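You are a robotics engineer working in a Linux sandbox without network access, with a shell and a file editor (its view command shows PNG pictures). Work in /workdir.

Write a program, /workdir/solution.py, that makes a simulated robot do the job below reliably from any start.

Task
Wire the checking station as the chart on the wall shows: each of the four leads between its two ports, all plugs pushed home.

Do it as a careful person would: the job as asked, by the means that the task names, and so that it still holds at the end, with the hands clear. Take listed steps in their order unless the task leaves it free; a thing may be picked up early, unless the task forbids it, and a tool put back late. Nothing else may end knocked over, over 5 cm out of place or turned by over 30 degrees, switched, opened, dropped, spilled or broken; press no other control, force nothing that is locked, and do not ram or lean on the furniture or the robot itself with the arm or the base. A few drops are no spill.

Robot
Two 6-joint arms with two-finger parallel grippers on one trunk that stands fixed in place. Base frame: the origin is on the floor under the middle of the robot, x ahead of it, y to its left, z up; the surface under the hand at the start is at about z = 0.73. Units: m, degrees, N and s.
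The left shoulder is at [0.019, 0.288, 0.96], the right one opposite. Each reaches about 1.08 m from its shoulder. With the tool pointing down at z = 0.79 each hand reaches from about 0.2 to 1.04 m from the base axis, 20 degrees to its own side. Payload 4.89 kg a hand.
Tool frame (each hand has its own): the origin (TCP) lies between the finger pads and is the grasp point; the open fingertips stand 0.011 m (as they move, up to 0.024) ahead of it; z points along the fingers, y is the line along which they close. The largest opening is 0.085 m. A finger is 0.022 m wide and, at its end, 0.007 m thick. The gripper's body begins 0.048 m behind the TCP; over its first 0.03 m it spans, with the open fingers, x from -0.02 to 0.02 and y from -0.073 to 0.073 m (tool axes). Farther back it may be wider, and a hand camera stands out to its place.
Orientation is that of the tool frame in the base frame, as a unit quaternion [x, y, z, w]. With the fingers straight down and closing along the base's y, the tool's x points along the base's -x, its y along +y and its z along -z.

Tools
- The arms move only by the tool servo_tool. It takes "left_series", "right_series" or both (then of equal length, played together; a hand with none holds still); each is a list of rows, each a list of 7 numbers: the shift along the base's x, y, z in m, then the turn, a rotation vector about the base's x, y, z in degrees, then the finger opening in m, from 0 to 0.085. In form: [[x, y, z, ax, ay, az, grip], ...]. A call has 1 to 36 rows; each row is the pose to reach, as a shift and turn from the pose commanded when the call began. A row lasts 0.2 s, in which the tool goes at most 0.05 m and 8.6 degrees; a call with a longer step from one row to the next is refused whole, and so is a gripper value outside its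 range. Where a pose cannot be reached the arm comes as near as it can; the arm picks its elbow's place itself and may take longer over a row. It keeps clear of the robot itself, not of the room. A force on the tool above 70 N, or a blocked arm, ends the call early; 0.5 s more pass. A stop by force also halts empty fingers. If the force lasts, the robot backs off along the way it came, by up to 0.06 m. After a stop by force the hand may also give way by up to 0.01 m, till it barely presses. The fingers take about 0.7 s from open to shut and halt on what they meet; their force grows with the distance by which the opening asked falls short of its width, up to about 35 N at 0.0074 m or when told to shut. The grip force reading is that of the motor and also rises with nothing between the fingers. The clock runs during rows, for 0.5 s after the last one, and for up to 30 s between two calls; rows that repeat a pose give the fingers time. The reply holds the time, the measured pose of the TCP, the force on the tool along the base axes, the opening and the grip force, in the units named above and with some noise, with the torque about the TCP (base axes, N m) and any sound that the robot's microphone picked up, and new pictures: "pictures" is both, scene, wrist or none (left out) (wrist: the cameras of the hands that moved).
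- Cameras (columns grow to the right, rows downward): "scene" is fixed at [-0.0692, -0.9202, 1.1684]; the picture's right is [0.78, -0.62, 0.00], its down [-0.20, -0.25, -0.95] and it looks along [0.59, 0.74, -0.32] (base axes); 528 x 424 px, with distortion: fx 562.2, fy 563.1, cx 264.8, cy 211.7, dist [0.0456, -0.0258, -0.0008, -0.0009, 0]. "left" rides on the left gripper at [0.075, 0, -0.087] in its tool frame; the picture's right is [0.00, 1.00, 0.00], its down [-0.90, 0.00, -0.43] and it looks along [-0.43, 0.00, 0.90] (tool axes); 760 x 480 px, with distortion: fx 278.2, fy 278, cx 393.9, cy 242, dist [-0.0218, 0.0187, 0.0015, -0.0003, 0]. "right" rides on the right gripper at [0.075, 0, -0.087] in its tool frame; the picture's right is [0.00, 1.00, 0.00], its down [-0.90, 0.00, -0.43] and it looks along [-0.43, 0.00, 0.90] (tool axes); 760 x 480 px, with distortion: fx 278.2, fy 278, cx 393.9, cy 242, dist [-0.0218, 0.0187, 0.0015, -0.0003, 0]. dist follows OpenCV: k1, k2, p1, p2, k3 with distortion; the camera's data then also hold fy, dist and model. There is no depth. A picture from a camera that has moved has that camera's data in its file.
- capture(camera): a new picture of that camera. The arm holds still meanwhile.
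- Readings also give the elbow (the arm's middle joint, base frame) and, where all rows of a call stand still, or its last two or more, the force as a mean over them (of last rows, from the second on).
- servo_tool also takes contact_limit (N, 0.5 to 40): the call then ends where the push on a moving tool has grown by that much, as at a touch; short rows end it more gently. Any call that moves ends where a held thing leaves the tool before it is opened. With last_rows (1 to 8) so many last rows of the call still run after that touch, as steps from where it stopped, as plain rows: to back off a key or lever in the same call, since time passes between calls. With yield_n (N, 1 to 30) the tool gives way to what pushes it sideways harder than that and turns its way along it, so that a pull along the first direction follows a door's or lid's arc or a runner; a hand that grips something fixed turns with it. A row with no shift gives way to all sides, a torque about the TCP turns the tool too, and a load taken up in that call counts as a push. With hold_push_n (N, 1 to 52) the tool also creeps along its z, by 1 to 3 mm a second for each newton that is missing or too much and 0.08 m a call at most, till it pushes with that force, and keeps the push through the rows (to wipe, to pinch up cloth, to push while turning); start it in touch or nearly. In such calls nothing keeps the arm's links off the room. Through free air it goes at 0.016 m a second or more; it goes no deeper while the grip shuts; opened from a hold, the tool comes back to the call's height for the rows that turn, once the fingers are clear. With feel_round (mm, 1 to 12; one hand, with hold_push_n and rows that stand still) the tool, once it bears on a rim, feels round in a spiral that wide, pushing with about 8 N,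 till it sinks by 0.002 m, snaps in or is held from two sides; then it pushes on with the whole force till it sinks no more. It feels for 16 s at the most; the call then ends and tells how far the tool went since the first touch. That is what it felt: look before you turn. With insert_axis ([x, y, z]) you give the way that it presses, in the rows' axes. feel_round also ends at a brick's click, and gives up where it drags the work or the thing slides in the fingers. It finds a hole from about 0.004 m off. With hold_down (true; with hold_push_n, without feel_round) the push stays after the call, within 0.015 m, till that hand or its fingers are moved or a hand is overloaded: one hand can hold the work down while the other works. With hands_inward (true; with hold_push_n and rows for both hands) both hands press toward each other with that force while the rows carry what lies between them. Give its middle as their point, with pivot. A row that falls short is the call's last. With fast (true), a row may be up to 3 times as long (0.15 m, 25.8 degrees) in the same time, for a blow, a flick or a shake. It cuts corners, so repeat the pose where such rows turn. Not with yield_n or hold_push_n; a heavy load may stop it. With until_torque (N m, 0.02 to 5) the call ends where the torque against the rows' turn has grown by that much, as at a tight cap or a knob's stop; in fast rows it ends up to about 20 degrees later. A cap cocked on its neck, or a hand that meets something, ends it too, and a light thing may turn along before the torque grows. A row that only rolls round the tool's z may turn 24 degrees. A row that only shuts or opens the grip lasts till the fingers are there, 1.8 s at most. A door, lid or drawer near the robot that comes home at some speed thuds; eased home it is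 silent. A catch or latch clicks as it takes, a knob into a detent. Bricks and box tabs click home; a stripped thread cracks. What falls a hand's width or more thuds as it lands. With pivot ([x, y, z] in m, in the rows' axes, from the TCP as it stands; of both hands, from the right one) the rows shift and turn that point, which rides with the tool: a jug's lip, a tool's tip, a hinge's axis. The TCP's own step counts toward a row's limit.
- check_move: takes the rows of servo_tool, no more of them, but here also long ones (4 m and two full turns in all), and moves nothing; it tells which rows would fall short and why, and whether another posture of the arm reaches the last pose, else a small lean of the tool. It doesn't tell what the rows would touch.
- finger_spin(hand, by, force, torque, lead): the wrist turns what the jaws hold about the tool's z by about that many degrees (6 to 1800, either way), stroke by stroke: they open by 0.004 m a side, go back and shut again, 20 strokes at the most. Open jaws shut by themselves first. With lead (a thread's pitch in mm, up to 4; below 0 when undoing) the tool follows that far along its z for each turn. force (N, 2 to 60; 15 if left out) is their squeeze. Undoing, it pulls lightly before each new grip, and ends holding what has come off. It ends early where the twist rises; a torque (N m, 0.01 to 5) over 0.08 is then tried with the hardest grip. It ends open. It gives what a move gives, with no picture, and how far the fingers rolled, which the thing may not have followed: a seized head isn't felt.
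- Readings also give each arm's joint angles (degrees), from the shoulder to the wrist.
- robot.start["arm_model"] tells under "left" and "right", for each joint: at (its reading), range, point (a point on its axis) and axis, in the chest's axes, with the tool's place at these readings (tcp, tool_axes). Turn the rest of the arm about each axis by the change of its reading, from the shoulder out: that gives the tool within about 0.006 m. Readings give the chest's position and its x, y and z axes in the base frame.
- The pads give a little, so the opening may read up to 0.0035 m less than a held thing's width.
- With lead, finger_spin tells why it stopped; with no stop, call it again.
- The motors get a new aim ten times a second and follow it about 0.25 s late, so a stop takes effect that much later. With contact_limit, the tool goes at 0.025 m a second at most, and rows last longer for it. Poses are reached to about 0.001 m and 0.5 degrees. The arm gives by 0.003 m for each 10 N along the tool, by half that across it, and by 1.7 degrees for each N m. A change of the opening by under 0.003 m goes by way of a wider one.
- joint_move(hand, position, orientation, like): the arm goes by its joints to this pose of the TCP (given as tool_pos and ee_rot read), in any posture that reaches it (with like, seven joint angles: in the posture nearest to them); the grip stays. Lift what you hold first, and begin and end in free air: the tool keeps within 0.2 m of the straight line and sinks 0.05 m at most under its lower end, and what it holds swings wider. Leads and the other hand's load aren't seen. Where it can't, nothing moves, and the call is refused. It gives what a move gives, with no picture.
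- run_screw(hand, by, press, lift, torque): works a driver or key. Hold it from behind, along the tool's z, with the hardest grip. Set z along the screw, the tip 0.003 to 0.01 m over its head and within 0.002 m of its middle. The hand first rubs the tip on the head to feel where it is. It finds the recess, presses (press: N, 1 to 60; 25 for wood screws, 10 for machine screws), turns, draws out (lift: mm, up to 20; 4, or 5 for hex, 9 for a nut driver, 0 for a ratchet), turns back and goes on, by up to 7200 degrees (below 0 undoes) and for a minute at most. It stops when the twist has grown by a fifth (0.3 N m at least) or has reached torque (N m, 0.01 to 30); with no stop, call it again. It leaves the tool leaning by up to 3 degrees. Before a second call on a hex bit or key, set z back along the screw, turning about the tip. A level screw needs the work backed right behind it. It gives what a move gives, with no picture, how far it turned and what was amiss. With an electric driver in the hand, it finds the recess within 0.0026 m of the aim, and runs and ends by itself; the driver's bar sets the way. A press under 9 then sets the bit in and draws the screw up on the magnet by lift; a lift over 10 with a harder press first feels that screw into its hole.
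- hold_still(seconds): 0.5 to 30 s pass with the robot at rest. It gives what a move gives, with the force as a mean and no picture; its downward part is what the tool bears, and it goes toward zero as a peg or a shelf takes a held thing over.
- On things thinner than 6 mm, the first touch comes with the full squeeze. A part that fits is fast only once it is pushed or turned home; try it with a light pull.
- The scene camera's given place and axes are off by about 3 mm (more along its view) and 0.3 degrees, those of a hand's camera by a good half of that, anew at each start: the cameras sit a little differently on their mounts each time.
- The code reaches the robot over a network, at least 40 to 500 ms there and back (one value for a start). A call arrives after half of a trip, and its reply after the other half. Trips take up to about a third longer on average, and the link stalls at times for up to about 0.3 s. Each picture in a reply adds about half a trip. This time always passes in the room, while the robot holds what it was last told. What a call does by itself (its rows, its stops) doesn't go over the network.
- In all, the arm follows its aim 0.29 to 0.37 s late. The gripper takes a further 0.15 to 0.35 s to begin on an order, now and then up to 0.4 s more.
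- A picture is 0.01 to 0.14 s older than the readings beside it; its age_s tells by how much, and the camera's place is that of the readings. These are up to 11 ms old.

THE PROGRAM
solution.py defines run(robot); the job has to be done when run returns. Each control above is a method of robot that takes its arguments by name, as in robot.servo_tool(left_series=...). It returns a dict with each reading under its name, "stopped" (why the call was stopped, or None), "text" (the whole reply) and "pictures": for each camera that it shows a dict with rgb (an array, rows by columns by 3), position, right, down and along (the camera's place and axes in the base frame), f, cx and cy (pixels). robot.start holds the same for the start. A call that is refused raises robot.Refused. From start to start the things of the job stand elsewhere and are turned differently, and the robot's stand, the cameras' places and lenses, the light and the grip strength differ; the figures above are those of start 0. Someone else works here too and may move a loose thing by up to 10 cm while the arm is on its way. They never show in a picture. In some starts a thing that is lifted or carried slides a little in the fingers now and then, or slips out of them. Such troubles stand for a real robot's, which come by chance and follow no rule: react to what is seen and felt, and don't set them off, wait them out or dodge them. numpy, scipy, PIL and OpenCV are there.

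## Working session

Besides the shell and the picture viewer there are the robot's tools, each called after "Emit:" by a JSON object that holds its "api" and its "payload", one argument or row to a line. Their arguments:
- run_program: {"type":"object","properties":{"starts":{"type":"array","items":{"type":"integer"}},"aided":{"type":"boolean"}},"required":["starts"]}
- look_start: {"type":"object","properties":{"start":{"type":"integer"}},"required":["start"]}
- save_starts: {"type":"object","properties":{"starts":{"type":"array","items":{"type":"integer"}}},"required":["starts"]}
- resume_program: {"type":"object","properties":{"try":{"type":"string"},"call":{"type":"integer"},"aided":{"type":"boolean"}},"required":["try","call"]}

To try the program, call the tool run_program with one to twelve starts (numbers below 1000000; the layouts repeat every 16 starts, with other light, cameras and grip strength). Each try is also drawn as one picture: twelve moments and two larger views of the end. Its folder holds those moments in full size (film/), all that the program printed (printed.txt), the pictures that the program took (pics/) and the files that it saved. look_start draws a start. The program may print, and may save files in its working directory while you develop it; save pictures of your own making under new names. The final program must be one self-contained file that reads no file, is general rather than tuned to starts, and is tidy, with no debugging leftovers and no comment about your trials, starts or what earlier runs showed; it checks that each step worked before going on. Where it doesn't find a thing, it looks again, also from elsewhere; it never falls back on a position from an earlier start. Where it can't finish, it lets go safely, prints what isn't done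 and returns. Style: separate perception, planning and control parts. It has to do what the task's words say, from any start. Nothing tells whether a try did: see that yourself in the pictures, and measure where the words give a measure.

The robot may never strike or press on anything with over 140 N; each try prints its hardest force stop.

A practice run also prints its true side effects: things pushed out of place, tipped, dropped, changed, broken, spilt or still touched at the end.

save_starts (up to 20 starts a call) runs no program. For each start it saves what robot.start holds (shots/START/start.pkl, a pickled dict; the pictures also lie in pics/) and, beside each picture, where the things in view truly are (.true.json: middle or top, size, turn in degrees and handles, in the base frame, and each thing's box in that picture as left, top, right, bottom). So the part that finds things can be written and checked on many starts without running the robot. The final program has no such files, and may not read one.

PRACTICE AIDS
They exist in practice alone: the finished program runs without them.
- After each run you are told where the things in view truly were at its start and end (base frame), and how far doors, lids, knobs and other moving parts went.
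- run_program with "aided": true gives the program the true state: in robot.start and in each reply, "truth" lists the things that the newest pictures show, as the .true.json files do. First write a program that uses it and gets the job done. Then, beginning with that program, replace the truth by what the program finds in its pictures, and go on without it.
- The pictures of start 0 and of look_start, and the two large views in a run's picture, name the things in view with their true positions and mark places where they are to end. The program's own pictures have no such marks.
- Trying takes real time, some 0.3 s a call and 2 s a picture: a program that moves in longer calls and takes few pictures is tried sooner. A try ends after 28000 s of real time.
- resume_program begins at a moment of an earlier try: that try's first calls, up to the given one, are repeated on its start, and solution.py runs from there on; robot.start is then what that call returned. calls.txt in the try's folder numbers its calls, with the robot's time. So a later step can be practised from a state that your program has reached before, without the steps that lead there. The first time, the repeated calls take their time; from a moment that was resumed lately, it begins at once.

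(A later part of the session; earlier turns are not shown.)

```bash
cd /workdir; cat src/d_control.py
```

```text
# ======================================================================================================
# Control
# ======================================================================================================

class Setback(Exception):
    """A step did not work out; the hands have to let go and look again."""


class Fit(IntEnum):
    """How far a push got a plug into its port."""
    MISSES = 0
    BINDS = 1       # the pin is in the hole, but askew
    STICKS = 2      # it can be let go, but needs another push
    HOME = 3


class Hands:
    """Moves the hands through poses given in a frame, and keeps the robot's last reply."""

    def __init__(self, robot):
        self.robot = robot
        self.reading = robot.start
        self.frame = Frame()
        self.mounts = {hand: np.zeros(6) for hand in HANDS}
        self.grip = {hand: NARROW for hand in HANDS}
        self.yaw = {hand: 0.0 for hand in HANDS}
        self.snapped = False

    def pose(self, hand):
        """The measured pose; its yaw runs on past a half turn as the wrist does."""
        axes = self.frame.axes.T @ Rotation.from_quat(self.reading[hand + "_ee_rot"]).as_matrix()
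        pose = pose_from(self.frame.local(self.reading[hand + "_tool_pos"]), axes @ TOOL_DOWN)
        pose[3] = self.yaw[hand] = self.yaw[hand] + wrapped(pose[3] - self.yaw[hand])
        return pose

    def width(self, hand):
        return self.reading[hand + "_width"]

    def force(self, hand):
        return np.array(self.reading.get(hand + "_mean force", self.reading[hand + "_wrist_force"])) @ self.frame.axes

    def series(self, hand, rows):
        return {hand + "_series": [[*map(float, row), float(self.grip[hand])] for row in rows]}

    def servo(self, hand, rows, **options):
        self.reading = self.robot.servo_tool(**self.series(hand, rows), **options)
        self.snapped |= "snap" in str(self.reading.get("heard", ""))
        return self.reading["stopped"]

    def follow(self, hand, poses, **options):
        start = self.pose(hand)
        turns = Rotation.from_matrix(attitude(poses) @ attitude(start).T).as_rotvec(degrees=True)
        rows = list(np.hstack([(poses[:, :3] - start[:3]) @ self.frame.axes.T, turns @ self.frame.axes.T]))
        return self.servo(hand, rows + rows[-1:], **options)

    def first_out_of_reach(self, hand, waypoints):
        """On a way that keeps the hand's lean, the first pose that the robot's own check rules out; else None."""
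        start = self.pose(hand)
        poses = between([start, *waypoints], 0.1, 30.0)[:36]
        rows = [[*(self.frame.axes @ step[:3]), 0.0, 0.0, step[3]] for step in poses - start]
        short = re.search(r"row (\d+):", self.robot.check_move(**self.series(hand, rows))["text"])
        return poses[int(short[1]) - 1] if short else None

    def move(self, hand, waypoints, stride=0.04, **options):
        """Go through the waypoints. Returns why the robot stopped early, or None."""
        poses = np.vstack([self.pose(hand), between([self.pose(hand), *waypoints], stride)])
        for first in range(1, len(poses), 20):
            stopped = self.follow(hand, poses[first:first + 20], **options)
            if stopped:
                return stopped.split(";")[0]
            errors = np.abs(poses[:first + 20] - self.pose(hand)) @ POSE_WEIGHTS
            if errors[-1] > 0.016 and "out of reach" in self.reading["text"]:
                back = poses[errors.argmin()::-1][:12]
                self.follow(hand, between([self.pose(hand), *back], stride)[:30])
                return "the arm fell short"
        return None

    def must_move(self, hand, waypoints, stride=0.04, **options):
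        stopped = self.move(hand, waypoints, stride, **options)
        if stopped:
            raise Setback(stopped)

    def settle(self, hand, pose):
        """Take out what is left of the error after a move."""
        for _ in range(3):
            error = self.pose(hand) - pose
            if np.linalg.norm(error[:3]) < 0.0005 and np.abs(error[3:]).max() < 0.6:
                break
            self.must_move(hand, [pose])

    def nudge(self, hand, shift, still=3):
        """Shift the commanded pose, which under load is not the measured one, and wait there."""
        return self.servo(hand, [[*(self.frame.axes @ shift), 0, 0, 0]] * (1 + still))

    def fingers(self, hand, opening):
        self.grip[hand] = opening
        self.nudge(hand, np.zeros(3), still=2)

    def look(self, hand):
        return View(self.robot.capture(camera=hand)["pictures"][hand], self.frame, self.mounts[hand])

    def feel_in(self, hand, radius, push):
        """Feel round on the plate for the hole, then push along the port's axis."""
        return self.servo(hand, [[0] * 6] * 4, hold_push_n=push, feel_round=radius,
                          insert_axis=[float(v) for v in self.frame.axes[:, 0]])


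class Job:
    """The wiring job, step by step."""

    BENCH_HEIGHT = 0.73
    LOOKOUTS = {"left": 0.59, "right": 0.10}
    TUG = 6.0           # N; a pull on a lead stays under the force that draws a plug out
    MOST_STEPS = 45

    def __init__(self, robot):
        self.hands = Hands(robot)
        self.space = self.planner = None
        self.hand = "right"     # the hand that moved last
        self.in_port = False    # whether the plug in its fingers sticks in a port
        self.firm = set()       # ports whose plugs did not give when pushed once more
        self.idle = 0           # surveys that showed nothing that could be done

    # ---- getting about -------------------------------------------------------------------------------

    def adopt(self, frame, ports):
        self.hands.frame = frame
        arms = {hand: Arm(hand, self.hands.robot.start, frame) for hand in HANDS}
        self.space = Workspace(arms, ports)
        self.planner = Planner(self.space)

    def go(self, hand, goal, opening=None, stride=0.04, heights=TRAVEL_HEIGHTS, **options):
        """Travel to a pose by a way that touches nothing; the fingers take the opening on the way."""
        start = self.hands.pose(hand)
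        if opening is not None:
            self.hands.grip[hand] = opening
        width = max(self.hands.grip[hand], NARROW)
        waypoints = self.space.route(hand, start, goal, width, heights)
        if waypoints is None and HIGH in heights and start[2] < HIGH - 0.01:
            way_out = [start, np.array([min(start[0], -0.06), *start[1:]])]
            way_out.append(at_height(way_out[-1], HIGH))
            if self.space.hand_clearance(between(way_out), width).min() > 0.002:
                self.hands.move(hand, way_out[1:], 0.02, contact_limit=15)
                waypoints = self.space.route(hand, self.hands.pose(hand), goal, width, heights)
        if waypoints is None:
            raise Setback("no free way for the %s hand" % hand)
        self.hands.must_move(hand, waypoints, stride, **options)

    def park(self, hand):
        goal = self.space.arms[hand].parked
        if np.linalg.norm(self.hands.pose(hand)[:3] - goal[:3]) > 0.02:
            self.go(hand, goal, NARROW)

    def engage(self, hand):
        """Make this hand the working one; the other gets out of its way."""
        self.hand = other_hand(hand)
        self.park(self.hand)
        self.hand = hand
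        return hand

    # ---- finding the station -------------------------------------------------------------------------

    def find_station(self):
        """Find the count button from high over the bench; it tells roughly where the station stands."""
        hands = self.hands
        height = self.BENCH_HEIGHT + 0.33
        hands.must_move("left", [at_height(hands.pose("left"), height), np.array([*PARKED["left"], 0, 0, 0])])
        for x, y, lean in ((0.47, -0.35, 25.0), (0.47, -0.15, 35.0), (0.42, -0.5, 10.0), (0.42, 0.05, 25.0)):
            hands.must_move("right", [at_height(hands.pose("right"), height), np.array([x, y, height, 0, lean, 0])])
            cap = find_button(hands.look("right"), self.BENCH_HEIGHT + BUTTON_CAP[2])
            if cap is not None:
                ports = {port: np.array([0.0, y, PORT_HEIGHT]) for port, y in PORT_ALONG.items()}
                self.adopt(Frame(cap - BUTTON_CAP), ports)
                return
        raise Setback("the station was not found")

    def sight_ports(self, hand, pose):
        """The ports' holes as seen from this pose; none if the hand cannot get there."""
        if self.space.hand_clearance(pose[None], NARROW)[0] < 0.014 or not self.space.reaches(hand, pose[None])[0]:
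            return []
        try:
            self.go(hand, pose, NARROW)
        except Setback:
            return []
        view = self.hands.look(hand)
        pixels = {port: find_hole(view, place, LEAD_OF[port], 0.012) for port, place in self.space.ports.items()}
        return [Sighting(hand, view.picture, port, pixel) for port, pixel in pixels.items() if pixel is not None]

    def measure_ports(self):
        """Look at the ports from several sides, which gives both their places and the cameras' mount errors."""
        sightings = []
        angles = [(0, 48, 0), (-30, 32, 20), (0, 24, 0), (30, 32, -20)]
        for distance, aside in ((0.205, 0.0), (0.2, 0.04), (0.225, -0.03)):
            for hand, along in (("right", 0.13), ("left", 0.47)):
                self.engage(hand)
                target = np.array([0.0, along + aside, PORT_HEIGHT])
                for pose in (viewing_pose(target, distance, *angle) for angle in angles):
                    sightings += self.sight_ports(hand, pose)
            if not sightings:
                continue
            station, ports, mounts, misses = fit_ports(sightings, self.hands.frame)
            sightings = [sighting for sighting, miss in zip(sightings, misses) if miss < 1.5]
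            views = [{id(s.picture) for s in sightings if s.hand == hand} for hand in HANDS]
            if min(map(len, views)) >= 3 and {s.port for s in sightings} == set(PORT_ALONG):
                self.hands.mounts = mounts
                self.adopt(station, ports)
                return
        raise Setback("not all ports were found")

    # ---- finding the plugs ---------------------------------------------------------------------------

    def bench_from(self, hand, pose):
        self.hand = hand
        self.go(hand, pose, NARROW)
        return BenchMap(self.hands.look(hand), self.space.fixtures())

    def surest(self, plugs):
        """One sighting of each loose plug: that which fits best and was seen most from above."""
        def merit(plug):
            return plug.quality + 0.004 * len(plug.cable) - abs(plug.pose[1] - plug.map.view.position[1])

        chosen = []
        for plug in sorted(plugs, key=merit, reverse=True):
            same = [other for other in chosen if other.lead == plug.lead]
            if len(same) < len(self.space.free_ports(plug.lead)) and all(
                    np.linalg.norm(other.pose[:2] - plug.pose[:2]) > 0.015 for other in same):
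                chosen.append(plug)
        return chosen

    def layout_of(self, loose, benches):
        """The loose plugs, the seated ones, and for a plug that is unseen a stand-in where its cable leads."""
        def followed(lead, pose):
            return max((bench.follow(lead, pose) for bench in benches), key=lambda plug: len(plug.cable))

        seated = [followed(LEAD_OF[port], home_pose(place))
                  for port, place in self.space.ports.items() if port in self.space.seated]
        seated = [plug if self.space.free_ports(plug.lead) else plug._replace(cable=plug.cable[:50]) for plug in seated]
        known = [[plug for plug in loose + seated if plug.lead == lead] for lead in CHART]
        stand_ins = [far_end(followed(plugs[0].lead, plugs[0].pose)) for plugs in known if len(plugs) == 1]
        return Layout(loose + list(filter(None, stand_ins)), seated)

    def survey(self):
        """Find the leads from above, from more places if some plugs are missing."""
        leads = [lead for lead in CHART if self.space.free_ports(lead)]
        order = self.hand, other_hand(self.hand)
        benches = [self.bench_from(hand, lookout_pose(self.LOOKOUTS[hand])) for hand in order]
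        plugs = [plug for bench in benches for lead in leads for plug in bench.plugs(lead)]
        for along, out in ((0.345, -0.03), (0.78, 0.04), (-0.08, 0.04)):
            if len(self.surest(plugs)) == len(PORT_ALONG) - len(self.space.seated):
                break
            hand = self.engage(self.space.hands_for(along)[0])
            benches.append(self.bench_from(hand, lookout_pose(along, out)))
            plugs += [plug for lead in leads for plug in benches[-1].plugs(lead)]
            self.park(hand)
        return self.layout_of(self.surest(plugs), benches)

    # ---- handling a lead -----------------------------------------------------------------------------

    def lower(self, hand, pose):
        """Bring the fingertips down to the pose, or to just over what they meet on the way."""
        hands = self.hands
        hands.must_move(hand, [shifted(pose, [0, 0, 0.016])], 0.02)
        touched = hands.move(hand, [pose], 0.003, contact_limit=4)
        for _ in range(3):
            if not touched and hands.force(hand)[2] < 2.0:
                break
            touched = hands.nudge(hand, np.array([0.0, 0.0, 0.0012]))
        if hands.pose(hand)[2] > pose[2] + 0.0045:
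            raise Setback("the fingers came down on something")

    def withdraw(self, hand, opening=NARROW):
        """Let go and lift the hand clear."""
        self.hands.fingers(hand, opening)
        self.hands.must_move(hand, [at_height(self.hands.pose(hand), TRAVEL_HEIGHT)], 0.02)

    def tow(self, tow):
        """Pinch a cable and draw it along the bench."""
        hand, hands = tow.hand, self.hands
        self.planner.towed.append(tow)
        self.go(hand, at_height(tow.pinch, TRAVEL_HEIGHT), tow.opening)
        self.lower(hand, tow.pinch)
        hands.fingers(hand, 0.0)
        if not 0.0015 < hands.width(hand) < 0.0055:
            raise Setback("the fingers did not close on the %s cable" % tow.lead)
        hands.must_move(hand, [shifted(tow.pinch, TOW_LIFT), shifted(tow.goal, TOW_LIFT),
                               shifted(tow.goal, [0, 0, 0.007])], 0.005, contact_limit=self.TUG)
        self.withdraw(hand)

    def look_closely(self, hand, plug):
        pose = plug_up_close(self.hands.look(hand), plug, self.space.fixtures())
        if pose is None:
            raise Setback("the %s plug is not where it was seen" % plug.lead)
        return pose

    def rehearse(self, hand, waypoints):
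        """Make sure that the arm can go the whole way before it takes hold of anything."""
        pose = self.hands.first_out_of_reach(hand, waypoints)
        if pose is not None:
            self.space.arms[hand].barred.append(pose)
            raise Setback("the %s arm would fall short" % hand)

    def check_grip(self, hand, lead):
        if abs(self.hands.width(hand) - KIND[lead].width) > 0.002:
            raise Setback("the fingers do not hold the %s plug" % lead)

    def take(self, pick):
        """Grip a plug across its body and lift it. Returns the TCP's height as the fingers closed."""
        hand, hands = pick.hand, self.hands
        self.planner.missed.append(pick.plug.pose)
        self.go(hand, at_height(pick.grasp, TRAVEL_HEIGHT - 0.012), pick.opening)
        grasp = turned_near(grasp_pose(self.look_closely(hand, pick.plug)), pick.grasp)
        self.rehearse(hand, [grasp, at_height(grasp, TRAVEL_HEIGHT), *pick.way])
        self.lower(hand, grasp)
        hands.fingers(hand, 0.0)
        self.check_grip(hand, pick.plug.lead)
        height = hands.pose(hand)[2]
        hands.must_move(hand, [at_height(grasp, TRAVEL_HEIGHT)], 0.012, contact_limit=self.TUG)
        self.planner.missed.pop()
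        return height

    def push(self, hand, distance):
        """Push the held plug along the ports' axis until it bears hard. Returns how far it went."""
        start = self.hands.pose(hand)
        self.hands.move(hand, [shifted(start, [distance + 0.011, 0.0, 0.0])], 0.002, contact_limit=17)
        return self.hands.pose(hand)[0] - start[0]

    def press_home(self, hand, port, gap):
        """Grip squarely a plug that sticks in its port, and push it. Returns how far it went."""
        hands, lead = self.hands, LEAD_OF[port]
        pose = plugging_pose(self.space.ports[port], lead, gap)
        hands.must_move(hand, [pose], 0.004, contact_limit=self.TUG)
        hands.settle(hand, pose)
        hands.fingers(hand, 0.0)
        if hands.width(hand) < 0.008:
            self.space.seated.discard(port)
            raise Setback("no plug sticks in %s" % port)
        return self.push(hand, gap)

    def at_plate(self, hand):
        """Whether the fingers themselves bear on the plate, so that the plug they hold can go no farther."""
        return self.space.hand_clearance(self.hands.pose(hand)[None], self.hands.width(hand))[0] < 0.0015

    def offer(self, hand, lead, front, gap):
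        """Push the held plug in from this pose before its port, feeling for the hole if need be."""
        hands = self.hands
        hands.must_move(hand, [front], 0.005, contact_limit=self.TUG)
        hands.settle(hand, front)
        self.check_grip(hand, lead)
        hands.snapped = False
        self.push(hand, gap)
        if self.at_plate(hand):
            return Fit.STICKS
        if hands.snapped:
            return Fit.HOME
        self.check_grip(hand, lead)
        touch = hands.pose(hand)[0]
        hands.feel_in(hand, 5, 16)
        if not hands.snapped:
            self.push(hand, 0.0)
        if hands.snapped or self.at_plate(hand):
            return Fit.STICKS
        return Fit.BINDS if hands.pose(hand)[0] > touch + 0.0015 else Fit.MISSES

    def back_out(self, hand, x):
        self.hands.must_move(hand, [np.array([x, *self.hands.pose(hand)[1:]])], 0.005)

    def plug_in(self, hand, lead, front, gap):
        """Offer the held plug till it is in: level, then as if it were tilted in the fingers. Returns its fit."""
        fit = self.offer(hand, lead, front, gap)
        drooping = fit is Fit.BINDS and self.hands.pose(hand)[2] > front[2]
        for droop in np.array([7.0, 13.0, -7.0, -13.0]) * (1 if drooping else -1):
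            tilted = levelling(front, droop)
            if fit < Fit.STICKS and self.space.can_push(hand, tilted, gap, KIND[lead].width):
                self.back_out(hand, front[0])
                fit = self.offer(hand, lead, tilted, gap)
        if fit < Fit.STICKS:
            self.back_out(hand, front[0])
            raise Setback("the %s plug did not go into its port" % lead)
        return fit

    def insert(self, pick, grip_height):
        """Carry the held plug to its port, push it home and let go."""
        hands, hand, port, lead = self.hands, pick.hand, pick.port, pick.plug.lead
        if pick.way:
            hands.must_move(hand, pick.way, 0.02, contact_limit=self.TUG)
        gap, opening = KIND[lead].pin + 0.01, KIND[lead].width + 0.012
        front = plugging_pose(self.space.ports[port], lead, gap, grip_height)
        self.go(hand, at_height(front, TRAVEL_HEIGHT), stride=0.015, heights=CARRYING_HEIGHTS, contact_limit=self.TUG)
        fit = self.plug_in(hand, lead, front, gap)
        self.space.seated.add(port)
        self.in_port = True
        if fit is not Fit.HOME:
            hands.fingers(hand, opening)
            self.press_home(hand, port, 0.001)
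        self.withdraw(hand, opening)

    def put_down(self, hand):
        """Lay the held plug on the bench in front of the devices; the lead's other plug is tried next."""
        hands = self.hands
        hands.move(hand, self.space.way_down(hand, hands.pose(hand)), 0.01, contact_limit=self.TUG)
        hands.move(hand, [at_height(hands.pose(hand), GRIP_HEIGHT + 0.002)], 0.005, contact_limit=4)
        pose = hands.pose(hand)
        self.planner.missed.append(shifted(pose, heading(pose[3]) * GRIP_AHEAD))

    def recover(self, hand):
        """After a setback: put down what the hand carries, let go and get clear."""
        hands = self.hands
        if hands.grip[hand] == 0.0:
            if hands.width(hand) > 0.008 and hands.pose(hand)[2] > 0.04 and not self.in_port:
                self.put_down(hand)
            hands.fingers(hand, max(NARROW, hands.width(hand) + 0.01))
        pose = hands.pose(hand)
        if pose[2] < 0.14:
            up = at_height(pose, max(pose[2], TRAVEL_HEIGHT))
            hands.move(hand, [up, np.array([min(up[0], -0.07), *up[1:]])], 0.005, contact_limit=15)

    # ---- the whole job -------------------------------------------------------------------------------

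    def inspect(self):
        """Look down on each seated plug. Returns the ports whose plugs are not plainly home, with their gaps."""
        doubtful = {}
        for port, place in self.space.ports.items():
            if port in self.space.seated - self.firm:
                hand = self.engage(self.space.hands_for(place[1])[0])
                self.go(hand, checking_pose(place[1]), NARROW)
                misfit = plug_misfit(self.hands.look(hand), LEAD_OF[port], place)
                if misfit is None or abs(misfit[0]) > 0.0015 or abs(misfit[1]) > 0.0025:
                    doubtful[port] = 0.002 if misfit is None else max(misfit[0], 0.0)
        return doubtful

    def try_plug(self, port, gap):
        """Push once more on a plug that is in doubt; it is firm if it does not give."""
        place, lead = self.space.ports[port], LEAD_OF[port]
        hand, opening = self.engage(self.space.hands_for(place[1])[0]), KIND[lead].width + 0.012
        self.go(hand, at_height(plugging_pose(place, lead, gap), TRAVEL_HEIGHT), opening)
        self.in_port = True
        if self.press_home(hand, port, gap) < 0.0012:
            self.firm.add(port)
        self.withdraw(hand, opening)

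    def advance(self):
        """Do the next step. Returns True when all plugs are in and checked."""
        self.in_port = False
        if len(self.space.seated) < len(PORT_ALONG):
            self.planner.layout = None
            step = self.planner.next_step(self.survey())
            if step is not None:
                self.firm.clear()
                self.engage(step.hand)
                if isinstance(step, Tow):
                    self.tow(step)
                else:
                    self.insert(step, self.take(step))
                return False
            self.idle += 1
        doubtful = self.inspect()
        for port, gap in doubtful.items():
            self.try_plug(port, gap)
        return not doubtful and len(self.space.seated) == len(PORT_ALONG)

    def wire(self):
        """Returns whether the station is wired and checked."""
        self.find_station()
        self.measure_ports()
        for _ in range(self.MOST_STEPS):
            try:
                if self.advance():
                    return True
            except (Setback, self.hands.robot.Refused) as setback:
                print("Setback:", setback)
                self.recover(self.hand)
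            if self.idle >= 3:
                break
        return False

    def finish(self):
        """Leave both hands empty and clear of the work."""
        if self.space:
            for hand in (self.hand, other_hand(self.hand)):
                self.recover(hand)
                self.park(hand)


def run(robot):
    job, wired = Job(robot), False
    try:
        try:
            wired = job.wire()
        finally:
            job.finish()
    except (Setback, robot.Refused) as setback:
        print("Stopped:", setback)
    empty = [port for port in PORT_ALONG if not job.space or port not in job.space.seated]
    if wired:
        print("All four leads are plugged in and checked.")
    elif empty:
        print("Not done: no plug in " + ", ".join(empty))
    else:
        print("Not done: the plugs are in, but not all were seen or felt to be home.")
```

```bash
cd /workdir; cat src/b_perception.py
```

```text
# ======================================================================================================
# Perception
# ======================================================================================================

class View:
    """A picture with its camera's place in a frame, corrected by the mount error (shift, rotation vector)."""

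    def __init__(self, picture, frame, mount=np.zeros(6)):
        self.picture = picture
        self.rgb = np.asarray(picture["rgb"])
        u, _, vt = np.linalg.svd(np.array([picture["right"], picture["down"], picture["along"]], float))
        axes = u @ vt
        self.position = frame.local(picture["position"] + mount[:3] @ axes)
        self.axes = Rotation.from_rotvec(mount[3:], degrees=True).as_matrix() @ axes @ frame.axes
        self.focal = np.array([picture["f"], picture.get("fy", picture["f"])], float)
        self.centre = np.array([picture["cx"], picture["cy"]], float)
        self.dist = np.array(picture.get("dist", np.zeros(5)), float)

    def project(self, points):
        """Pixels (column, row) of points; far outside the picture for those behind the camera."""
        seen = (np.asarray(points, float) - self.position) @ self.axes.T
        depth = np.maximum(seen[..., 2], 1e-6)
        x, y = np.clip(seen[..., 0] / depth, -3, 3), np.clip(seen[..., 1] / depth, -3, 3)
        k1, k2, p1, p2, k3 = self.dist
        r2 = x * x + y * y
        gain = 1 + r2 * (k1 + r2 * (k2 + r2 * k3))
        bent = np.stack([x * gain + 2 * p1 * x * y + p2 * (r2 + 2 * x * x),
                         y * gain + 2 * p2 * x * y + p1 * (r2 + 2 * y * y)], axis=-1)
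        return np.where(((seen[..., 2] > 0.01) & (r2 < 4))[..., None], bent * self.focal + self.centre, -1e3)

    def on_level(self, pixel, height):
        """The point at this height that a pixel shows."""
        matrix = np.array([[self.focal[0], 0, self.centre[0]], [0, self.focal[1], self.centre[1]], [0, 0, 1]])
        x, y = cv2.undistortPoints(np.array(pixel, float).reshape(1, 1, 2), matrix, self.dist)[0, 0]
        ray = np.array([x, y, 1.0]) @ self.axes
        return self.position + ray * (height - self.position[2]) / ray[2]

    def sample(self, pixels):
        pixels = pixels.astype(np.float32)
        return cv2.remap(self.rgb, pixels[..., 0], pixels[..., 1], cv2.INTER_CUBIC).astype(np.float32)

    def shows(self, pixels):
        """Which pixels lie in the picture and clear of the hand's own fingers (opened by 0.035 at most)."""
        height, width = self.rgb.shape[:2]
        u, v = pixels[..., 0], pixels[..., 1]
        x, y = (u - self.centre[0]) / self.focal[0], (v - self.centre[1]) / self.focal[1]
        fingers = (y > 0.04) & (np.abs(x) < np.maximum(0.29, 0.29 + 1.6 * (y - 0.17)))
        return (u > 2) & (v > 2) & (u < width - 3) & (v < height - 3) & ~fingers


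def box_corners(box):
    return np.array([[x, y, z] for x in box[0:2] for y in box[2:4] for z in box[4:6]])


def ramp(value, low, high):
    return np.clip((value - low) / (high - low), 0.0, 1.0)


def find_button(view, height):
    """The middle of the count button's green cap, known by the yellow box round it; None if it is not seen."""
    hue, saturation, value = cv2.split(cv2.cvtColor(cv2.GaussianBlur(view.rgb, (0, 0), 1), cv2.COLOR_RGB2HSV))
    green = (hue >= 45) & (hue <= 85) & (saturation > 100) & (value > 25)
    yellow = (hue >= 17) & (hue <= 35) & (saturation > 150) & (value > 40)
    count, _, stats, centres = cv2.connectedComponentsWithStats(green.astype(np.uint8))
    for blob in sorted(range(1, count), key=lambda k: -stats[k, 4]):
        left, top, width, rows, area = stats[blob]
        around = yellow[max(top - rows, 0):top + 2 * rows, max(left - width, 0):left + 2 * width]
        rim = np.array([[left - 2, top + rows + 2], [left + width + 2, top + rows + 2]], float)
        if area > 60 and around.sum() > area and view.shows(rim).all():
            return view.on_level(centres[blob], height)
    return None


def find_hole(view, guess, lead, reach):
    """The pixel of a port's dark hole within reach of the guess, on the plane of the fronts; else None."""
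    step, half_rows, half_columns = 0.00025, 38, 46
    count = int(reach / step) + half_columns
    z, y = np.mgrid[-count:count + 1, -count:count + 1] * step
    pixels = view.project(guess + np.stack([np.zeros_like(y), y, z], axis=-1))
    sight = guess - view.position
    if not view.shows(pixels[count, count]) or sight[0] < 0.45 * np.linalg.norm(sight):
        return None
    z, y = np.mgrid[-half_rows:half_rows + 1, -half_columns:half_columns + 1] * step
    half_width, half_height = KIND[lead].hole
    if half_width == half_height:
        plate = np.hypot(y, z) > half_width
    else:
        plate = (np.abs(y) > half_width) | (np.abs(z) > half_height)
    template = cv2.GaussianBlur(plate.astype(np.float32), (0, 0), 2.5)
    match = cv2.matchTemplate(view.sample(pixels).mean(axis=2), template, cv2.TM_CCOEFF_NORMED)
    row, column = np.unravel_index(match.argmax(), match.shape)
    if match[row, column] < 0.85 or not (0 < row < match.shape[0] - 1 and 0 < column < match.shape[1] - 1):
        return None

    def peak(before, at, after):
        return 0.5 * (before - after) / (before - 2 * at + after)

    offset = [0.0, column + peak(*match[row, column - 1:column + 2]) + half_columns - count,
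              row + peak(*match[row - 1:row + 2, column]) + half_rows - count]
    return view.project(guess + np.array(offset) * step)


Sighting = namedtuple("Sighting", "hand picture port pixel")


def fit_ports(sightings, frame):
    """The ports' places and both cameras' mount errors that explain the sightings best.

    The ports share one line, given by its shift and yaw within the frame. Returns the station's frame,
    the ports in it, the mount errors and each sighting's miss in pixels.
    """
    names = list(PORT_ALONG)
    along = np.array([PORT_ALONG[name] for name in names])
    spread = np.array([2.5, 2.5, 2.5, 0.25, 0.25, 0.25] * len(HANDS) + [30, 30, 10, 3] + [0.1] * len(names))

    def unpack(x):
        mounts = {hand: x[6 * k:6 * k + 6] * [1e-3, 1e-3, 1e-3, 1, 1, 1] for k, hand in enumerate(HANDS)}
        station = Frame(frame.base(x[12:15] * 1e-3), yaw_of(frame.axes[:, 0]) + x[15])
        ports = {name: np.array([0.0, y, PORT_HEIGHT]) for name, y in zip(names, along + x[16:] * 1e-3)}
        return station, ports, mounts

    def misses(x):
        station, ports, mounts = unpack(x)
        views = {id(s.picture): s for s in sightings}
        views = {key: View(s.picture, station, mounts[s.hand]) for key, s in views.items()}
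        return np.array([views[id(s.picture)].project(ports[s.port]) - s.pixel for s in sightings])

    best = least_squares(lambda x: np.concatenate([misses(x).ravel() / 0.25, x / spread]),
                         np.zeros(len(spread)), loss="soft_l1", f_scale=2.0).x
    return (*unpack(best), np.linalg.norm(misses(best), axis=1))


def plug_misfit(view, lead, port):
    """How far the outer end of a plug's body stands out from and beside its place at home, seen from above.

    None if no such plug is seen in the port.
    """
    step, span, width = 0.0005, 7, KIND[lead].width
    x, y = np.meshgrid(np.arange(-0.045, -0.013, step), np.arange(-0.02, 0.0201, step), indexing="ij")
    pixels = view.project(port + np.stack([x, y, np.full_like(x, KIND[lead].height / 2 - 0.002)], axis=-1))
    rgb = view.sample(pixels).clip(0) + 2.0
    beside = np.median(rgb[:, np.abs(y[0]) > 0.015], axis=1, keepdims=True)
    rgb /= ndimage.median_filter(beside, (15, 1, 1), mode="nearest")
    colour = np.median(rgb[(x > -0.023) & (np.abs(y) < width / 2 - 0.001)], axis=0)
    if not view.shows(pixels).all() or colour_likeness(colour)[lead] < 0.1:
        return None
    mix = [1.0, 0.0, -1.0] if lead in ("red", "blue") else [1.0, 1.0, 1.0]      # hue stands gloss better
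    body = ramp((np.log(rgb) @ mix) / (np.log(colour) @ mix), 0.3, 0.7)
    edges = np.repeat([-1.0, 1.0, 0.0, 1.0, -1.0], [4, 4, round(width / step) - 8, 4, 4])
    side = y[0, ndimage.convolve1d(body[x[:, 0] > -0.021].mean(axis=0), edges, mode="nearest").argmax()] + step / 2
    widths = (body * (np.abs(y - side) < width / 2 + 0.001)).sum(axis=1) * step
    rise = np.convolve(widths, np.repeat([1.0, -1.0], span) / span, "valid")
    return np.array([step / 2 - x[rise.argmax() + span, 0] - BODY_END, side]) if rise.max() > 0.003 else None


def colour_likeness(rgb):
    """How much each pixel looks like each lead (0 to 1), given colours in which the background is 1."""
    red, green, blue = np.moveaxis(np.asarray(rgb, np.float32), -1, 0)
    brightest, darkest = reduce(np.maximum, (red, green, blue)), reduce(np.minimum, (red, green, blue))
    return {
        "red": ramp((red - np.maximum(green, blue)) / (brightest + 0.3), 0.08, 0.36),
        "blue": ramp((blue - red) / (brightest + 0.3), 0.08, 0.36),
        "white": ramp(darkest, 1.04, 1.2),
        "black": ramp(1 - brightest - 1.5 * (brightest - darkest - 0.05).clip(0), 0.27, 0.57),
    }


@lru_cache
def plug_outline(lead):
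    """Points round a plug's top face, body and sleeve, about the body's middle with x toward the pin."""
    half = np.array([HALF_BODY, KIND[lead].width / 2, KIND[lead].height / 2])
    signs = box_corners([-1, 1, -1, 1, -1, 1])
    rounding = 0.0015
    body = np.vstack([signs * (half - rounding * (1 - axis)) for axis in np.eye(3)])
    top = signs[signs[:, 2] > 0] * (half - [rounding, rounding, 0.0])
    angles = np.linspace(0, 2 * np.pi, 8, endpoint=False)
    sleeve = np.vstack([np.stack([np.full(8, x), radius * np.cos(angles), radius * np.sin(angles)], axis=1)
                        for x, radius in ((-HALF_BODY, 0.0042), (-SLEEVE_END, 0.003))])
    return top, body, sleeve


def best_near(pose, score):
    """The level pose near this one that scores best, and its score."""
    best = score(pose)
    for shift, turn in ((0.003, 12.0), (0.0015, 6.0), (0.0006, 2.5), (0.0003, 1.0)):
        for _ in range(6):
            steps = [[*(heading(pose[3] + side) * shift), 0, 0, 0] for side in (0, 90, 180, 270)]
            trials = pose + np.array(steps + [[0, 0, 0, turn, 0, 0], [0, 0, 0, -turn, 0, 0]])
            scores = [score(trial) for trial in trials]
            if max(scores) <= best:
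                break
            best, pose = max(scores), trials[int(np.argmax(scores))]
    return pose, best


Plug = namedtuple("Plug", "lead pose quality cable map")
TRACE_STEP = 0.004      # between the points of a plug's cable


class BenchMap:
    """A picture laid out on the bench's plane, with how much each cell looks like each lead (0 to 1)."""

    LEVEL = 0.003

    def __init__(self, view, fixtures, bounds=BENCH, cell=0.001):
        self.view, self.cell = view, cell
        self.corner = np.array([bounds[0], bounds[2]])
        x, y = np.ogrid[bounds[0]:bounds[1]:cell, bounds[2]:bounds[3]:cell]
        pixels = np.vstack([view.project(np.stack(np.broadcast_arrays(strip, y, self.LEVEL), axis=-1))
                            for strip in np.array_split(x, 16)], dtype=np.float32)
        hidden = np.zeros(pixels.shape[:2], np.uint8)
        for box in fixtures:
            self.fill(hidden, box_corners(box + [-0.001, 0.002, -0.002, 0.002, 0.0, 0.002]))
        on_bench = (x >= BENCH[0]) & (x <= BENCH[1]) & (y >= BENCH[2]) & (y <= BENCH[3])
        self.seen = view.shows(pixels) & on_bench & (hidden == 0)
        rgb = self.evened(view.sample(pixels)) if self.seen.mean() > 0.05 else np.ones((*hidden.shape, 3))
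        self.likeness = {lead: layer * self.seen for lead, layer in colour_likeness(rgb).items()}
        self.occupied = reduce(np.maximum, self.likeness.values())

    def evened(self, rgb):
        """The colours in proportion to those of the bare bench."""
        rgb = cv2.GaussianBlur(rgb / np.median(rgb[self.seen], axis=0), (0, 0), 0.0006 / self.cell)
        dark = reduce(np.logical_or, (layer > 0.4 for lead, layer in colour_likeness(
            rgb / self.brightness(rgb, self.seen)).items() if lead != "white"))
        room = cv2.distanceTransform((~(dark & self.seen)).astype(np.uint8), cv2.DIST_L2, cv2.DIST_MASK_PRECISE)
        bare = self.seen & (room * self.cell > 0.007)
        return rgb / self.brightness(rgb, bare if bare.any() else self.seen)

    def votes(self, lead, part=np.s_[:]):
        """How much each cell speaks for a plug of this lead, from -1 to 1; other leads may hide it."""
        layer = self.likeness[lead][part]
        return (2 * layer - 1 + 0.7 * (self.occupied[part] - layer)) * self.seen[part]

    def brightness(self, rgb, bare):
        """The bare bench's brightness round each cell, which follows the shadows on it."""
        skip = int(round(0.003 / self.cell))
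        nearest = ndimage.distance_transform_edt(~bare[::skip, ::skip], return_distances=False, return_indices=True)
        grey = np.clip(rgb[::skip, ::skip].mean(axis=2)[tuple(nearest)] * 128, 1, 255).astype(np.uint8)
        return cv2.resize(cv2.medianBlur(grey, 19).astype(np.float32) / 128, bare.shape[::-1])[..., None]

    def others(self, lead):
        """How much each cell looks like any lead but this one."""
        return reduce(np.maximum, (layer for other, layer in self.likeness.items() if other != lead))

    def cells(self, points):
        """The cells (row, column, unrounded) in which points appear, whatever their height."""
        points, eye = np.asarray(points, float), self.view.position
        stretch = (eye[2] - self.LEVEL) / np.maximum(eye[2] - points[..., 2:], 0.01)
        return (eye[:2] + (points[..., :2] - eye[:2]) * stretch - self.corner) / self.cell

    def fill(self, canvas, points, origin=(0, 0)):
        outline = cv2.convexHull(np.round((self.cells(points) - origin)[:, ::-1] * 16).astype(np.int32))
        cv2.fillConvexPoly(canvas, outline, 255, cv2.LINE_AA, 4)

    def read(self, layer, places):
        """A layer's values at places (x, y) on the bench."""
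        cells = (np.asarray(places)[..., :2] - self.corner) / self.cell
        return ndimage.map_coordinates(layer, np.moveaxis(cells, -1, 0), order=1, output=np.float32)

    def overlap(self, lead, pose):
        """How well a plug at this pose covers the cells of its colour, from -1 to 1."""
        size = int(0.09 / self.cell)
        origin = np.clip(np.round(self.cells(pose[:3])).astype(int) - size // 2, 0, np.array(self.seen.shape) - size)
        vote = self.votes(lead, np.s_[origin[0]:origin[0] + size, origin[1]:origin[1] + size])
        top, whole = np.zeros((2, size, size), np.uint8)
        axes = attitude(pose)
        for canvas, points in zip((top, whole, whole), plug_outline(lead)):
            self.fill(canvas, pose[:3] + points @ axes.T, origin)
        if lead == "white":     # its shaded sides need not be any brighter than the bench
            return ((top * np.minimum(vote, 0)).sum() + (whole * np.maximum(vote, 0)).sum()) / max(whole.sum(), 1)
        beyond = whole.copy()   # the body has to end where the pin begins
        self.fill(beyond, pose[:3] + (plug_outline(lead)[1] + [0.005, 0.0, 0.0]) @ axes.T, origin)
        return ((whole * vote).sum() - ((beyond - whole) * np.maximum(vote, 0)).sum()) / max(whole.sum(), 1)

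    def fit_plug(self, lead, pose):
        """The pose near this one at which a lying plug fits best, and its overlap."""
        return best_near(pose, lambda trial: self.overlap(lead, trial))

    def trace(self, lead, pose):
        """Points along the cable from a plug's sleeve on, as far as it can be followed."""
        turns = np.array([-24.0, -12.0, -5.0, 0.0, 5.0, 12.0, 24.0])
        layer = np.maximum(self.likeness[lead], 0.3 * self.occupied)
        paths = (pose[:3] - heading(pose[3]) * SLEEVE_END)[None, None, :2]
        yaws, scores = np.array([pose[3] + 180.0]), np.zeros(1)
        for _ in range(int(CABLE_LENGTH / TRACE_STEP)):
            parent = np.repeat(np.arange(len(yaws)), len(turns))
            turn = np.tile(turns, len(yaws))
            yaws = yaws[parent] + turn
            ends = paths[parent, -1] + heading(yaws)[:, :2] * TRACE_STEP
            flank = heading(yaws + 90)[:, :2] * 0.0012
            gain = np.mean([self.read(layer, ends + side * flank) for side in (-1, 0, 1)], axis=0)
            scores = scores[parent] + gain - (turn / 45) ** 2
            order = np.argsort(-scores)
            _, first = np.unique(np.round(np.column_stack([ends / 0.001, yaws / 10])[order]), axis=0,
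                                 return_index=True)
            keep = order[np.sort(first)[:60]]
            paths = np.concatenate([paths[parent[keep]], ends[keep, None]], axis=1)
            yaws, scores = yaws[keep], scores[keep]
        found = np.flatnonzero(self.read(self.likeness[lead], paths[0]) > 0.3)
        gaps = np.flatnonzero(np.diff(np.concatenate([[0], found, [10 ** 6]])) > 7)
        return paths[0, :found[gaps[0] - 1] + 1 if gaps[0] else 1]

    def plugs(self, lead, tries=5):
        """The plugs of this lead that lie in view, the surest first."""
        solid = cv2.blur(self.votes(lead), (int(0.011 / self.cell),) * 2)
        rows, columns = np.indices(solid.shape, sparse=True)
        found = []
        for _ in range(tries):
            row, column = np.unravel_index(solid.argmax(), solid.shape)
            if solid[row, column] < 0.3:
                break
            height = KIND[lead].height / 2
            place = np.array([*(self.corner + np.array([row, column]) * self.cell), self.LEVEL])
            place += (self.view.position - place) * (height - self.LEVEL) / (self.view.position[2] - self.LEVEL)
            starts = [np.array([*(place + heading(yaw) * slide), yaw, 0, 0])
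                      for yaw in np.arange(0.0, 180.0, 20.0) for slide in (-0.007, 0.0, 0.007)]
            pose, _ = self.fit_plug(lead, max(starts, key=lambda start: self.overlap(lead, start)))
            ways = [self.fit_plug(lead, pose + [0, 0, 0, turn, 0, 0]) for turn in (0, 180)]
            ways = [Plug(lead, pose, quality, self.trace(lead, pose), self) for pose, quality in ways]
            plug = max(ways, key=lambda way: way.quality + 0.03 * min(len(way.cable), 20))
            apart = all(np.linalg.norm(plug.pose[:2] - other.pose[:2]) > 0.012 for other in found)
            if plug.quality > 0.35 and len(plug.cable) > 3 and apart:
                found.append(plug)
            for middle in ((row, column), self.cells(plug.pose[:3])):
                solid[np.hypot(rows - middle[0], columns - middle[1]) < 0.018 / self.cell] = -1
        return sorted(found, key=lambda plug: -plug.quality)

    def follow(self, lead, pose):
        """The plug known to be at this pose, with its cable, which sinks from there to the bench."""
        x, y = self.corner + self.cells(pose[:3]) * self.cell
        cable, eye = self.trace(lead, np.array([x, y, *pose[2:]])), self.view.position
        raised = (pose[2] - self.LEVEL) * np.exp(-(np.arange(len(cable)) * TRACE_STEP / 0.15) ** 2)
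        return Plug(lead, pose, 1.0, cable + (eye[:2] - cable) * raised[:, None] / (eye[2] - self.LEVEL), self)

    def leads_over(self, plug):
        """The leads that are seen to pass over a plug's cable."""
        points = np.linspace(plug.cable[:-1], plug.cable[1:], 4, endpoint=False).reshape(-1, 2)
        own = self.read(self.likeness[plug.lead], points)
        return [lead for lead, layer in self.likeness.items() if (self.read(layer, points) - own > 0.5).any()]


def white_plug_near(view, pose):
    """The pose near this one at which the rim of the white plug's top face shows best, and how well (up to 1)."""
    grey = np.log(cv2.GaussianBlur(view.rgb.mean(axis=2), (0, 0), 0.8) + 1.0)
    long, wide, top = HALF_BODY - 0.0007, KIND["white"].width / 2 - 0.0005, KIND["white"].height / 2 - 0.0005
    rim = np.array([[(x, side * (wide + out), top) for side in (-1, 1) for x in np.linspace(-0.9, 0.9, 13) * long]
                    + [(end * (long + out), y, top) for end in (-1, 1) for y in np.linspace(-0.9, 0.9, 8) * wide]
                    for out in (-0.0015, 0.0015)])

    def contrast(trial):
        pixels = view.project(trial[:3] + rim @ attitude(trial).T)
        inside, outside = ndimage.map_coordinates(grey, [pixels[..., 1], pixels[..., 0]], order=1)
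        return np.tanh((inside - outside) / 0.2).mean()

    return best_near(pose, contrast)


def plug_up_close(view, plug, fixtures):
    """The pose of a plug in a picture taken from just over it; None if it does not lie where it was seen before.

    In the hand's shadow the white plug may be no brighter than the bench farther off, so it is known by its edges.
    """
    if plug.lead == "white":
        (pose, quality), least = white_plug_near(view, plug.pose), 0.6
    else:
        x, y = plug.pose[:2]
        bench = BenchMap(view, fixtures, (x - 0.08, x + 0.08, y - 0.08, y + 0.08), 0.0005)
        (pose, quality), least = bench.fit_plug(plug.lead, plug.pose), 0.35
    moved = np.linalg.norm(pose[:2] - plug.pose[:2]) > 0.015 or abs(pose[3] - plug.pose[3]) > 25
    return None if moved or quality < least else pose


def far_end(plug):
    """A stand-in for the unseen plug at the other end of this plug's cable; None if too little of that is seen."""
    cable = plug.cable[::-1]
    if len(cable) < 25:
        return None
    yaw = yaw_of(cable[0] - cable[4])
    place = np.array([*cable[0], KIND[plug.lead].height / 2]) + heading(yaw) * SLEEVE_END
    return Plug(plug.lead, np.array([*place, yaw, 0.0, 0.0]), 0.0, cable, plug.map)
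```

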